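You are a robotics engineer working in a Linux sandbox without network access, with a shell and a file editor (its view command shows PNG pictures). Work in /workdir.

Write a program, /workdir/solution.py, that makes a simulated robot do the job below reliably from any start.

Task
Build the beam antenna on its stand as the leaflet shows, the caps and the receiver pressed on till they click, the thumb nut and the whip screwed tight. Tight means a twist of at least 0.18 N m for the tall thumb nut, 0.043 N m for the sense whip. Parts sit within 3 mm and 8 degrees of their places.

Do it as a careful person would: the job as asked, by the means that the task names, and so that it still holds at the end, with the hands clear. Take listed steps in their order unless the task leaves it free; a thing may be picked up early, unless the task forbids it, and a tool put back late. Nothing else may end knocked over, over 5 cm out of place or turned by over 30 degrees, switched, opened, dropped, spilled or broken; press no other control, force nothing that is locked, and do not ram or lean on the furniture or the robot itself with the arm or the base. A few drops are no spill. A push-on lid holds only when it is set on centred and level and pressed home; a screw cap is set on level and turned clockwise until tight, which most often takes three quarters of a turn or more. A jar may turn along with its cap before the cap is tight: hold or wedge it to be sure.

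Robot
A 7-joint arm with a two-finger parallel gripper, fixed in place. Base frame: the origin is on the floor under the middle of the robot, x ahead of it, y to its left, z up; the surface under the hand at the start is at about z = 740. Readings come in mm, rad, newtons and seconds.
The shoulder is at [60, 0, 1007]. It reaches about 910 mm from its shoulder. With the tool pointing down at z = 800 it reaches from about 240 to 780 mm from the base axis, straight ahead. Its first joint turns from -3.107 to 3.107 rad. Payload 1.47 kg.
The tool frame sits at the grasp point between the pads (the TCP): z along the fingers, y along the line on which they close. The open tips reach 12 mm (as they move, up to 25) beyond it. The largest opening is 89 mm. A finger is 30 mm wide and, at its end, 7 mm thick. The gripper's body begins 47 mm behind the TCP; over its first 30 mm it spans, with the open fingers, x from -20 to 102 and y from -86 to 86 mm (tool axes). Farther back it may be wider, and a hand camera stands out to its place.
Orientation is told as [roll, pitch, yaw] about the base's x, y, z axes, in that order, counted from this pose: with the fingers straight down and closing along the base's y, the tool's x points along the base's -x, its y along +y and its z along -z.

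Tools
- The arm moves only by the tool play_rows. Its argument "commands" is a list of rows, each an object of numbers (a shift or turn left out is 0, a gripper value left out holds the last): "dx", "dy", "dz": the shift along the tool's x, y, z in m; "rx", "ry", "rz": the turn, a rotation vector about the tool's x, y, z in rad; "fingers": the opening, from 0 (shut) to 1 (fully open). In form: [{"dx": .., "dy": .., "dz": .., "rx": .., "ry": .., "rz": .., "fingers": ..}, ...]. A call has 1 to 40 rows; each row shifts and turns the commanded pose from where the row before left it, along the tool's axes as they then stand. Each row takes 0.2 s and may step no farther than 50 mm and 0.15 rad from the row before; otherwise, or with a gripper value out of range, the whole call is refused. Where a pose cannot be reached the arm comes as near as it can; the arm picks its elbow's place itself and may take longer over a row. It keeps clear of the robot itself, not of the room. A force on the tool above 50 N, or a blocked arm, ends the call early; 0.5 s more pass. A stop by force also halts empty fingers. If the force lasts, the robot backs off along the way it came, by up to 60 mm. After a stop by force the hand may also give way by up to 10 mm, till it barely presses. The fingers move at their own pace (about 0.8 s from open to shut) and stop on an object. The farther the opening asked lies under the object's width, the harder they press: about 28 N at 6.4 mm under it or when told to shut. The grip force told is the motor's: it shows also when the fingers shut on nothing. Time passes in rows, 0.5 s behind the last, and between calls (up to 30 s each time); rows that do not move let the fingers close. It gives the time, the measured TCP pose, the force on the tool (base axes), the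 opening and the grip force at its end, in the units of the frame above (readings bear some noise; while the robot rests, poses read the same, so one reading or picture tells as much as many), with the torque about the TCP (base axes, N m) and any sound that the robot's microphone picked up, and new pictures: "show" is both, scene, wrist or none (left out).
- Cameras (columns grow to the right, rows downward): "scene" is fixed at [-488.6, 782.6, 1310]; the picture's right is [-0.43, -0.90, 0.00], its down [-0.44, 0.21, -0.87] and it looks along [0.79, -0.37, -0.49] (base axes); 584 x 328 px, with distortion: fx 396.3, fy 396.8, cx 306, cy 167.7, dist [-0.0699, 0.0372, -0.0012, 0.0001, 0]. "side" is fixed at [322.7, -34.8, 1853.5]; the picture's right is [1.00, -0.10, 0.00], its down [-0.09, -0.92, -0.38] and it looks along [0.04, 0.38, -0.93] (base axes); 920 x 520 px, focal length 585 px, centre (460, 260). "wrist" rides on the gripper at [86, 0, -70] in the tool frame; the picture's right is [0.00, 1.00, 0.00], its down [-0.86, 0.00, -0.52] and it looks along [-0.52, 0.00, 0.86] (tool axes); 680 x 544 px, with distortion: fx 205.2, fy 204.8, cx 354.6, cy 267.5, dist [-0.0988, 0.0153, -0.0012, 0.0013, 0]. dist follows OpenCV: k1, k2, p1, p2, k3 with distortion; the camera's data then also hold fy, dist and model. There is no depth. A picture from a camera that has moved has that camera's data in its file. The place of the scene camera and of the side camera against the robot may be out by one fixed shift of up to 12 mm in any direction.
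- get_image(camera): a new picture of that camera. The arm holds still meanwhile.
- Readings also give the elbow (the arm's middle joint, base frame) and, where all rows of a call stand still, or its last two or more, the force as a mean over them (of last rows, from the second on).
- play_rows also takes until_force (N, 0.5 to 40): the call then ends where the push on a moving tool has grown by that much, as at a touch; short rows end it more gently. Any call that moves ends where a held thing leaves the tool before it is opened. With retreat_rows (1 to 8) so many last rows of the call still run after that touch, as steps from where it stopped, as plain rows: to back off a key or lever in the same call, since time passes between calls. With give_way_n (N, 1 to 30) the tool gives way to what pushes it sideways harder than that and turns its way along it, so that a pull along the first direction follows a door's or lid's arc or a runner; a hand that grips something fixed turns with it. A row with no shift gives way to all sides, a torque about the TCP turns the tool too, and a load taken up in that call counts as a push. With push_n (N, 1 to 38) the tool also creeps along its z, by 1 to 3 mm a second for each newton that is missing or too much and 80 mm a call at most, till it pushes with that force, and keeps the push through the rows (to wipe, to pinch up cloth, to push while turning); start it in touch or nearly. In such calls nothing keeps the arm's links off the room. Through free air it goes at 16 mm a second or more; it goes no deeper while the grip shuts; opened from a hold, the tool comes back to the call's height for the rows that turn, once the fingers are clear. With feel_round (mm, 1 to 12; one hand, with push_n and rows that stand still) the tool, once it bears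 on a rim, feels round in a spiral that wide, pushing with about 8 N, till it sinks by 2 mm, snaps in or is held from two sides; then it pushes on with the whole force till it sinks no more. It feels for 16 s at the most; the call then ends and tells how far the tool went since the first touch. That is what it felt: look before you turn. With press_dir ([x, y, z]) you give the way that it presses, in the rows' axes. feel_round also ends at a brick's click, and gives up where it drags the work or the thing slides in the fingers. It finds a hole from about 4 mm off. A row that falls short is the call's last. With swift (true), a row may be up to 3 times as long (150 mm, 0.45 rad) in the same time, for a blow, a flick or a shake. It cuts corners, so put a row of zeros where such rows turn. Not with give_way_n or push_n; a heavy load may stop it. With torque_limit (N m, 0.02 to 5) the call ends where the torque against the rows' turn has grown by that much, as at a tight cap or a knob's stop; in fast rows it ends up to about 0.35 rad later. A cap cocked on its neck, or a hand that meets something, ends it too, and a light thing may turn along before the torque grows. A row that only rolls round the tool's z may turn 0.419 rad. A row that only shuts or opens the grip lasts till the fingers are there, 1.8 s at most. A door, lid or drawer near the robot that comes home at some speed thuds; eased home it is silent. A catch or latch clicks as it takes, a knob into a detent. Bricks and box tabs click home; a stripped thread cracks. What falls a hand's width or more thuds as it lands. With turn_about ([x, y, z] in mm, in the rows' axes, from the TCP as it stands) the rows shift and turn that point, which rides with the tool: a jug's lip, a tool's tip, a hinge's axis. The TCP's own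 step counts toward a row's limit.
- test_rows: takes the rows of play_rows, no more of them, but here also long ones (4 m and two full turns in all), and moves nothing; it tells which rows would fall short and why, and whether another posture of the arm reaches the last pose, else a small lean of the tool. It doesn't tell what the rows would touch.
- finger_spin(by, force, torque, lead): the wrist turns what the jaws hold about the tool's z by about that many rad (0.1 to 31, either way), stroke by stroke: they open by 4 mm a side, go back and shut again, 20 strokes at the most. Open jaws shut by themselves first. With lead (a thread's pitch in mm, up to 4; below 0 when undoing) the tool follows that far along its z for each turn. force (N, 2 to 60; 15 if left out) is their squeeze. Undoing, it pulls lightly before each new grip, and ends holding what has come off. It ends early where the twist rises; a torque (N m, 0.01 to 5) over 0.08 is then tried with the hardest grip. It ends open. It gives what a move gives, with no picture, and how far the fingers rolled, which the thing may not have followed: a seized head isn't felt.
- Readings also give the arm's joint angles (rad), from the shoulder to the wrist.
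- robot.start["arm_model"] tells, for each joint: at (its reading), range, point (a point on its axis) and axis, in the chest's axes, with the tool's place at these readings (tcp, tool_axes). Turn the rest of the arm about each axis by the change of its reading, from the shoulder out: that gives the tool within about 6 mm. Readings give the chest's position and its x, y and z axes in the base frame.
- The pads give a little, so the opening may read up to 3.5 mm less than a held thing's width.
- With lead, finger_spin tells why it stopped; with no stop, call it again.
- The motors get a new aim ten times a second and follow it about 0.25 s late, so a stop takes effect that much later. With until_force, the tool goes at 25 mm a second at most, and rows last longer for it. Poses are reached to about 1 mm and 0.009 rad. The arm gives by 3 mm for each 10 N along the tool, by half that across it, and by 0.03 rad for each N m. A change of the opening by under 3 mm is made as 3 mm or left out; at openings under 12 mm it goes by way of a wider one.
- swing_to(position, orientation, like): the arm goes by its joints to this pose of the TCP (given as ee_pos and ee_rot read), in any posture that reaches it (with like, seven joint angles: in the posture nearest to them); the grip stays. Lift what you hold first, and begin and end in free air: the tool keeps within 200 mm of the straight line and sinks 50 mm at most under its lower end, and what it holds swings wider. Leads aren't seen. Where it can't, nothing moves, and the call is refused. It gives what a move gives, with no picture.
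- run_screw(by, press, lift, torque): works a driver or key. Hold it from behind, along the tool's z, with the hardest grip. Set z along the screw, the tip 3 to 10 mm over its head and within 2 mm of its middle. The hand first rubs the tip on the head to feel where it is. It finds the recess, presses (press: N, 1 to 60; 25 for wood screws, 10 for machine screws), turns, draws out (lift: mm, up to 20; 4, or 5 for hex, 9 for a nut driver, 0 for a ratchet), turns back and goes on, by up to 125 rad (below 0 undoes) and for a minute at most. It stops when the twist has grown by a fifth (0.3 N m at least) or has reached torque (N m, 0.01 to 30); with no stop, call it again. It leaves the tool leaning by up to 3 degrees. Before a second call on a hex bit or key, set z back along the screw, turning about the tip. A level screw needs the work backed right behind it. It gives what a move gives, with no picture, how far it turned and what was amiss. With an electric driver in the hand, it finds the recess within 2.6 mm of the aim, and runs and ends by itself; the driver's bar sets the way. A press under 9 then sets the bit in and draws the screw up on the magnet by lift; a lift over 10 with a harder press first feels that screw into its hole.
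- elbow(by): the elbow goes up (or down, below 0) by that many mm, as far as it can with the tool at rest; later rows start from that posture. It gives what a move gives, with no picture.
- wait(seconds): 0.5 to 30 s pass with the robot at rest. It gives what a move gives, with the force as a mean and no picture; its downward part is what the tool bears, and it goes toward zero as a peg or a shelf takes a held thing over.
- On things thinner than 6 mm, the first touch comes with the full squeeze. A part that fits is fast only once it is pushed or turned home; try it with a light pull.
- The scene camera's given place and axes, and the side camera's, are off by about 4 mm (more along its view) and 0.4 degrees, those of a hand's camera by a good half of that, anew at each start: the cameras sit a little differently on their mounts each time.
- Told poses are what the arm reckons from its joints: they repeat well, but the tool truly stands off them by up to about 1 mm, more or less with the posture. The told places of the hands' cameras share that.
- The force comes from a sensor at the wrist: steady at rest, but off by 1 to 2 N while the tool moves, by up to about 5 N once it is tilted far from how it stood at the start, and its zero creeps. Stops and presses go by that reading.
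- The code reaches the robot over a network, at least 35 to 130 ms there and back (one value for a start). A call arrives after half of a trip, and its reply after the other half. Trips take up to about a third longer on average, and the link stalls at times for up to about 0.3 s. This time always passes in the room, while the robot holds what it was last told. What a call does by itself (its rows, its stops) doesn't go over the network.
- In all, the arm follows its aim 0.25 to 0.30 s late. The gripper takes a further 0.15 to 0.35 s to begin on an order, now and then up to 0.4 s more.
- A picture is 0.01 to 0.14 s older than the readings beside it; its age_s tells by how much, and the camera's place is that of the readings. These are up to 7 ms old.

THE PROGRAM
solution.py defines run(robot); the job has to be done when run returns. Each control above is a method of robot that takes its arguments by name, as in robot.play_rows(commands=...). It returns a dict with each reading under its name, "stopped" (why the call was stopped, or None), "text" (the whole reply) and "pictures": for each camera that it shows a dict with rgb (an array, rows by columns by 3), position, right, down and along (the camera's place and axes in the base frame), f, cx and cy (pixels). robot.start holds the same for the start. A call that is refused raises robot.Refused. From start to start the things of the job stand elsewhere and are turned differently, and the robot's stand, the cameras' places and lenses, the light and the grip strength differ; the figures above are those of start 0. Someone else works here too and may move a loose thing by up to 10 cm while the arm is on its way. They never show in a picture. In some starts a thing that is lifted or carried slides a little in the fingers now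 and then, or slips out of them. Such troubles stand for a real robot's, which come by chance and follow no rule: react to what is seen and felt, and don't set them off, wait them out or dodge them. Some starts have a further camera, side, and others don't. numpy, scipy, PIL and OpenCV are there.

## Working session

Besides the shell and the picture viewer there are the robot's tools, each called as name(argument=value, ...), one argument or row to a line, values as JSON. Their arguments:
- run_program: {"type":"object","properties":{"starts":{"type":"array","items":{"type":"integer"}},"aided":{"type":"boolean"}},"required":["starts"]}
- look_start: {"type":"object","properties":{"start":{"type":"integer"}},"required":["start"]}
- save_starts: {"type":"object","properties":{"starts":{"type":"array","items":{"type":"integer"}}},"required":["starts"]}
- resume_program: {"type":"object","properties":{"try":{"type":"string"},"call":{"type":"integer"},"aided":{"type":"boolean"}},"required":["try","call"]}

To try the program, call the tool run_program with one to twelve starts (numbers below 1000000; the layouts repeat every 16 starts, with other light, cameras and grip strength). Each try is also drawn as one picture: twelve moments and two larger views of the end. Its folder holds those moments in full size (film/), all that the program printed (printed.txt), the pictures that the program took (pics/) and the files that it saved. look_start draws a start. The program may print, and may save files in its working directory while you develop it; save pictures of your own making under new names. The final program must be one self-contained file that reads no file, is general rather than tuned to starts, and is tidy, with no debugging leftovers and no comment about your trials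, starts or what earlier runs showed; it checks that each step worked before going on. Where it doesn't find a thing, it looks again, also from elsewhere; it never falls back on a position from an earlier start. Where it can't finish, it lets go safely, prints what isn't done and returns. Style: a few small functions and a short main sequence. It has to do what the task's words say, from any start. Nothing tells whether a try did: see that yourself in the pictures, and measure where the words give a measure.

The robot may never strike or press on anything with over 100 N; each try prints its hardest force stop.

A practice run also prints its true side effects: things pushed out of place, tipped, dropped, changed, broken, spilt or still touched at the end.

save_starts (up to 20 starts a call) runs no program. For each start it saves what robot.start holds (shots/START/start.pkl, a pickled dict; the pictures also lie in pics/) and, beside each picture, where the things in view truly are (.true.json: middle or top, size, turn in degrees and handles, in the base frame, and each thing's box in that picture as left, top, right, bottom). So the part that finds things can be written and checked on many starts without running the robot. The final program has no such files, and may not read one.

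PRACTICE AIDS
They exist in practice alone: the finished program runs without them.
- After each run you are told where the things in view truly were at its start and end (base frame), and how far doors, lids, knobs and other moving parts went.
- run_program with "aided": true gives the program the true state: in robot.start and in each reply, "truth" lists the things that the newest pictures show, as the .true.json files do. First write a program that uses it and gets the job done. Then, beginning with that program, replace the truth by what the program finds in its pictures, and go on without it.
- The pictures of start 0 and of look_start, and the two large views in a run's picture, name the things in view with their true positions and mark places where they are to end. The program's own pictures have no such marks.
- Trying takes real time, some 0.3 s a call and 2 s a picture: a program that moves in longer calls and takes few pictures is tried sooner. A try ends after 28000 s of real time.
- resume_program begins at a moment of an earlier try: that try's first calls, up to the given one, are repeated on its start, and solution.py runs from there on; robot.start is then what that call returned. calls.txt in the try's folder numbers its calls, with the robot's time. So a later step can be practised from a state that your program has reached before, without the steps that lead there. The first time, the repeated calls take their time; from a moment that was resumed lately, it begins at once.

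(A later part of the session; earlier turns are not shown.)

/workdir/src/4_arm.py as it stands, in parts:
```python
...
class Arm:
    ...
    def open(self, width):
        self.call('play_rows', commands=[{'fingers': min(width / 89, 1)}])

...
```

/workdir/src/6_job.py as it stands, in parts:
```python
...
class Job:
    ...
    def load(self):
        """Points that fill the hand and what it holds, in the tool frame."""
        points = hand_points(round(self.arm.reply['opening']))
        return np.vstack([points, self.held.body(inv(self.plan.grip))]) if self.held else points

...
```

View /workdir/runs/054_start143/film.png

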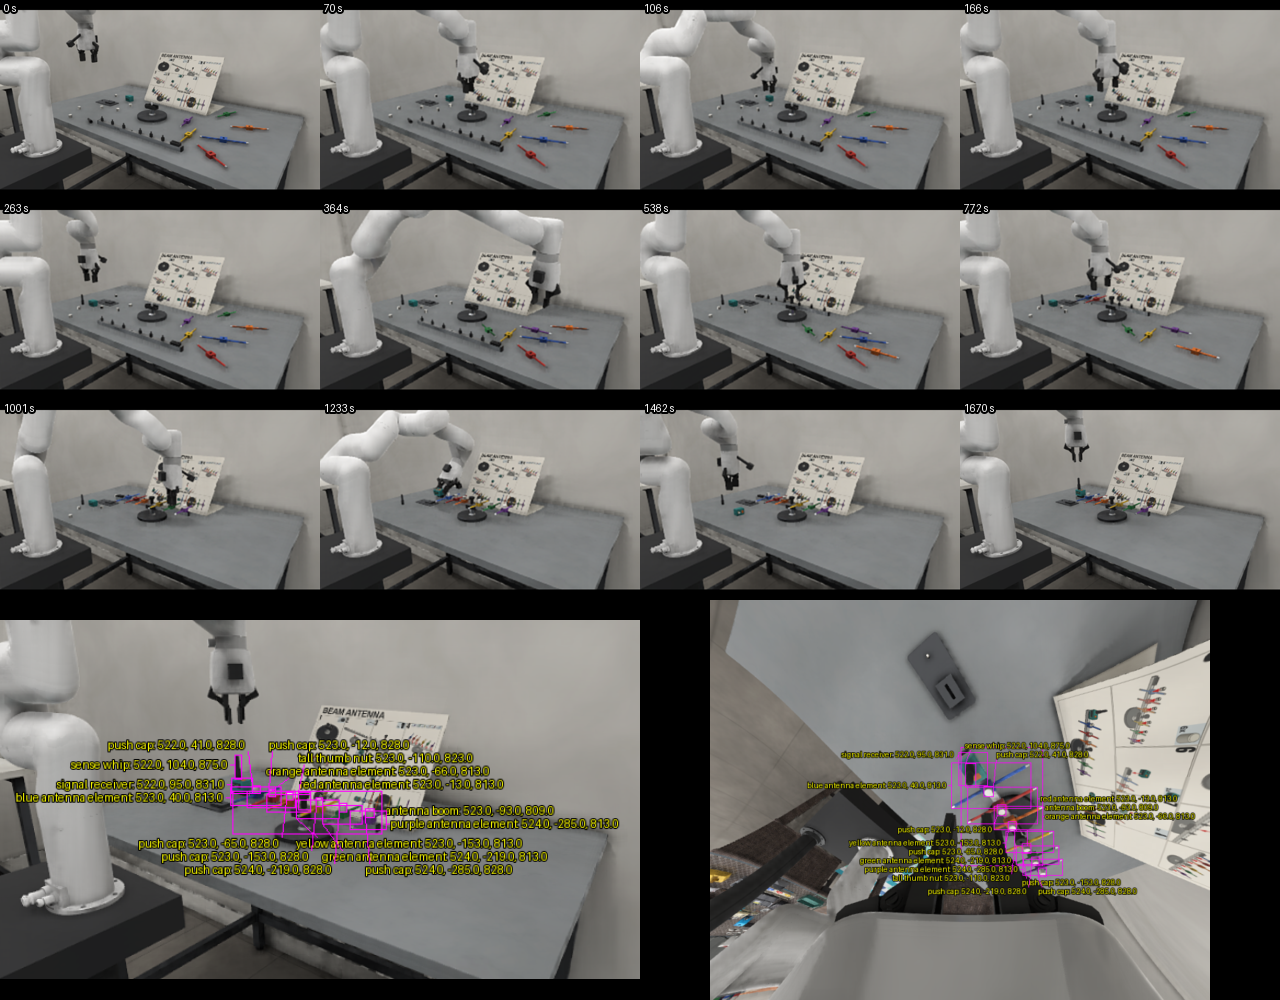

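View /workdir/runs/054_start141/film.png

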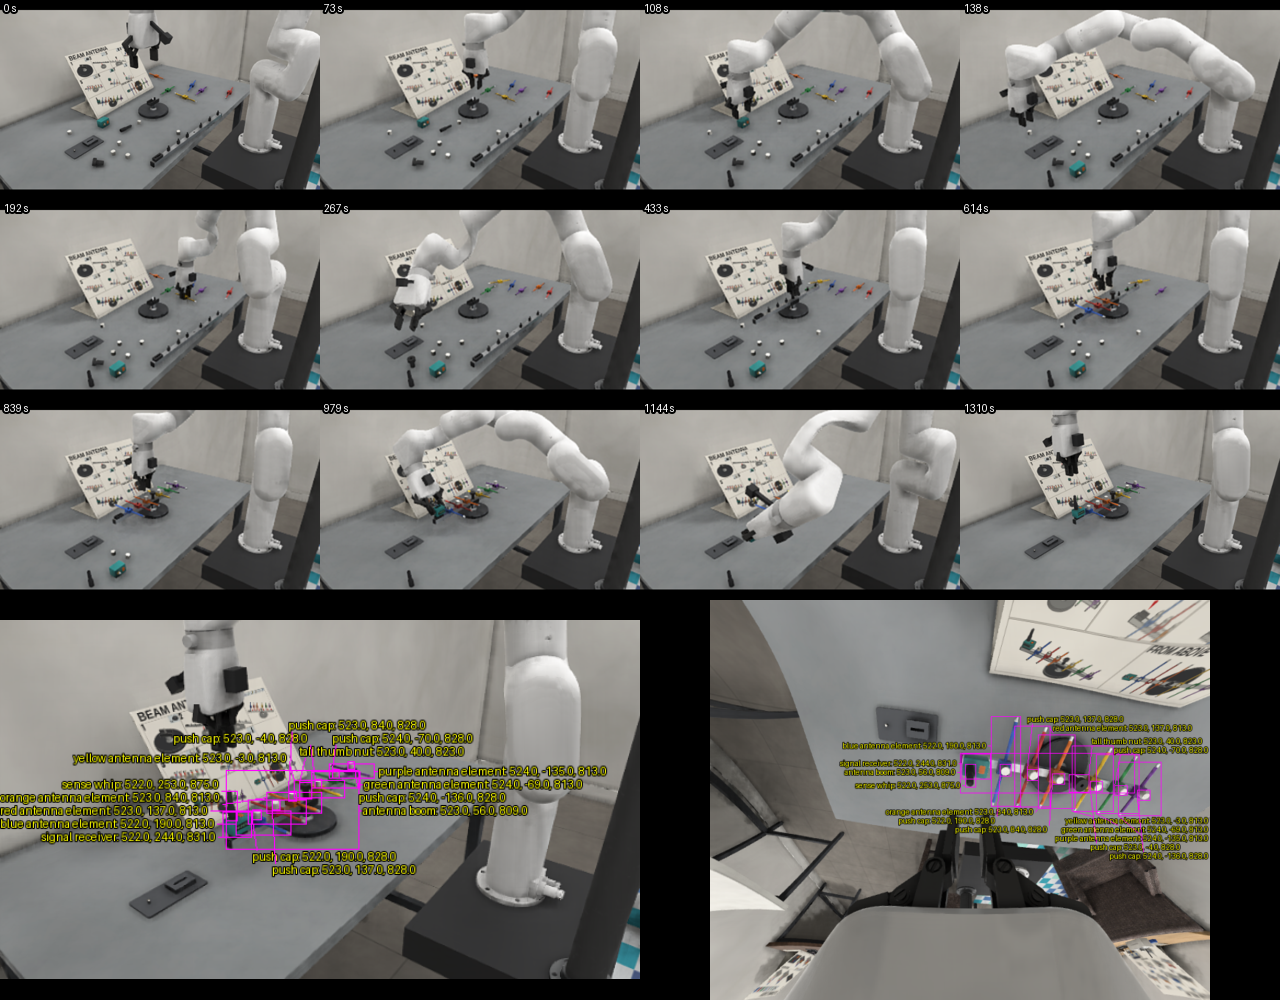

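```bash
cd /workdir; ls runs/054_start143 runs/054_start143/film; cat runs/054_start143/printed.txt; head -5 runs/054_start143/calls.txt; for s in 132 133 134 135 136 137 138 139 140 141 142 143; do echo -n "$s spin calls: "; grep -c finger_spin runs/054_start$s/calls.txt; done; cmp solution.py bak/solution_clean_v5.py
```

```text
runs/054_start143:
calls.txt
film
film.png
pics
printed.txt
solution.py

runs/054_start143/film:
00_0s.png
01_70s.png
02_106s.png
03_166s.png
04_263s.png
05_364s.png
06_538s.png
07_772s.png
08_1001s.png
09_1233s.png
10_1462s.png
11_1670s.png
Starting the step anew: the receiver met something on its way down
Starting the step anew: stopped in row 2: the held thing left the tool; the commanded pose is now the measured one
Starting the step anew: the receiver does not sit on its seat
Starting the step anew: there is no way to take the receiver
The antenna is built.
1 0.9 s play_rows
2 3.2 s swing_to
3 5.5 s swing_to
4 6.2 s play_rows
5 8.6 s swing_to
132 spin calls: 10
133 spin calls: 10
134 spin calls: 10
135 spin calls: 10
136 spin calls: 10
137 spin calls: 10
138 spin calls: 10
139 spin calls: 10
140 spin calls: 10
141 spin calls: 10
142 spin calls: 10
143 spin calls: 10
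```

```bash
cd /workdir && ls runs/054_start141/pics | grep wrist.png | tr '\n' ' ' | cut -c1-1500; echo; ls runs/054_start143/pics | grep wrist.png | wc -l; python3 - <<'P'
import json,glob,os
for s in (141,143):
    print(s)
    for f in sorted(glob.glob(f'/workdir/runs/054_start{s}/pics/*wrist.json'),key=lambda f:int(os.path.basename(f).split('_')[0]))[-(24 if s==141 else 62):]:
        d=json.load(open(f)); print(os.path.basename(f)[:3],[round(x) for x in d['position']],end='; ')
    print()
P
```

```text
000_wrist.png 005_wrist.png 007_wrist.png 010_wrist.png 012_wrist.png 015_wrist.png 019_wrist.png 022_wrist.png 024_wrist.png 030_wrist.png 043_wrist.png 055_wrist.png 067_wrist.png 079_wrist.png 088_wrist.png 098_wrist.png 107_wrist.png 116_wrist.png 126_wrist.png 135_wrist.png 149_wrist.png 159_wrist.png 168_wrist.png 178_wrist.png 189_wrist.png 194_wrist.png 200_wrist.png 214_wrist.png 235_wrist.png 239_wrist.png 254_wrist.png 259_wrist.png 265_wrist.png 281_wrist.png 286_wrist.png 293_wrist.png 307_wrist.png 312_wrist.png 318_wrist.png 329_wrist.png 334_wrist.png 340_wrist.png 349_wrist.png 355_wrist.png 360_wrist.png 370_wrist.png 376_wrist.png 381_wrist.png 393_wrist.png 409_wrist.png 414_wrist.png 426_wrist.png 441_wrist.png 446_wrist.png 457_wrist.png 473_wrist.png 478_wrist.png 488_wrist.png 502_wrist.png 507_wrist.png 518_wrist.png 533_wrist.png 539_wrist.png 548_wrist.png 563_wrist.png 569_wrist.png 580_wrist.png 698_wrist.png 700_wrist.png 702_wrist.png 704_wrist.png 706_wrist.png 709_wrist.png 712_wrist.png 714_wrist.png 717_wrist.png 719_wrist.png 721_wrist.png 727_wrist.png 739_wrist.png 744_wrist.png 760_wrist.png 770_wrist.png 784_wrist.png 

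129
141
518 [598, 180, 942]; 533 [596, 179, 965]; 539 [456, 383, 885]; 548 [597, 233, 941]; 563 [596, 234, 965]; 569 [369, 410, 926]; 580 [648, 244, 864]; 698 [433, -347, 1102]; 700 [565, -70, 1103]; 702 [514, 231, 1102]; 704 [299, 449, 1102]; 706 [-2, 505, 1102]; 709 [409, 285, 961]; 712 [509, 238, 961]; 714 [481, 131, 961]; 717 [286, 462, 961]; 719 [397, 460, 961]; 721 [414, 352, 961]; 727 [338, 410, 926]; 739 [647, 245, 865]; 744 [646, 243, 895]; 760 [400, 578, 915]; 770 [596, 295, 995]; 784 [608, 268, 1021]; 
143
417 [609, -66, 948]; 422 [527, -349, 884]; 433 [610, -152, 939]; 442 [609, -154, 949]; 447 [393, -340, 884]; 456 [609, -220, 938]; 463 [609, -220, 949]; 468 [545, -503, 884]; 477 [610, -286, 940]; 482 [608, -286, 953]; 487 [499, 178, 885]; 501 [598, -327, 940]; 516 [598, -329, 963]; 521 [699, 95, 885]; 533 [598, -262, 939]; 549 [598, -262, 964]; 554 [554, 166, 885]; 566 [599, -196, 942]; 580 [598, -196, 965]; 585 [368, 159, 885]; 597 [609, -66, 940]; 612 [609, -65, 966]; 617 [478, 274, 885]; 628 [608, -12, 941]; 644 [610, -12, 965]; 650 [760, 304, 884]; 661 [609, 40, 940]; 674 [610, 41, 963]; 680 [471, 263, 926]; 690 [648, 95, 847]; 763 [645, 95, 876]; 768 [315, -441, 1102]; 770 [522, -215, 1102]; 772 [562, 88, 1102]; 774 [420, 360, 1102]; 776 [148, 501, 1102]; 779 [502, 176, 961]; 781 [587, 105, 961]; 783 [532, 9, 961]; 787 [460, 136, 962]; 789 [539, 60, 962]; 791 [479, -31, 962]; 794 [452, -366, 1111]; 796 [591, -74, 1111]; 798 [538, 244, 1111]; 800 [312, 474, 1111]; 802 [-5, 532, 1111]; 805 [503, 178, 961]; 807 [588, 107, 961]; 810 [534, 11, 961]; 817 [426, 60, 878]; 829 [366, 209, 968]; 831 [460, 151, 968]; 833 [419, 49, 968]; 838 [389, 38, 887]; 846 [542, 250, 854]; 855 [454, 250, 927]; 864 [648, 94, 847]; 869 [647, 94, 874]; 887 [496, 405, 915]; 898 [607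, 103, 994]; 911 [568, 176, 1020]; 
```

```bash
cd /workdir && cmp solution.py bak/solution_clean_v5.py && echo same && python3 -m py_compile solution.py && wc -l solution.py && grep -nE "open\(|pickle|truth|imwrite|\.save\(|np\.load" solution.py | head; ls runs | tail -14; for d in runs/054_start*; do echo "== $d"; tail -n 12 $d/printed.txt; done
```

```text
same
1525 solution.py
866:    def open(self, width):
1124:    job.arm.open(89)
1254:        arm.open(plan.width + SLACK)
1271:    arm.open(0)
1273:        arm.open(plan.width + SLACK)
1295:    job.arm.open(job.plan.width + slack)
1315:    arm.open(plan.width + SNUG)
1324:            arm.open(0)
1405:    job.arm.open(job.plan.width + 8)
1407:    job.arm.open(0)
053_start130
053_start131
054_start132
054_start133
054_start134
054_start135
054_start136
054_start137
054_start138
054_start139
054_start140
054_start141
054_start142
054_start143
== runs/054_start132
The antenna is built.
== runs/054_start133
The antenna is built.
== runs/054_start134
Starting the step anew: the held thing left the tool; the commanded pose is now the measured one
Starting the step anew: stopped in row 2: the held thing left the tool; the commanded pose is now the measured one
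The antenna is built.
== runs/054_start135
The antenna is built.
== runs/054_start136
Starting the step anew: the held thing left the tool; the commanded pose is now the measured one
Starting the step anew: stopped in row 2: the held thing left the tool; the commanded pose is now the measured one
The antenna is built.
== runs/054_start137
The antenna is built.
== runs/054_start138
The antenna is built.
== runs/054_start139
The antenna is built.
== runs/054_start140
Starting the step anew: the cap does not sit right in the fingers
Starting the step anew: stopped in row 2: the held thing left the tool; the commanded pose is now the measured one
The antenna is built.
== runs/054_start141
Starting the step anew: the receiver does not go on
The antenna is built.
== runs/054_start142
Starting the step anew: the held thing left the tool; the commanded pose is now the measured one
The antenna is built.
== runs/054_start143
Starting the step anew: the receiver met something on its way down
Starting the step anew: stopped in row 2: the held thing left the tool; the commanded pose is now the measured one
Starting the step anew: the receiver does not sit on its seat
Starting the step anew: there is no way to take the receiver
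The antenna is built.
```

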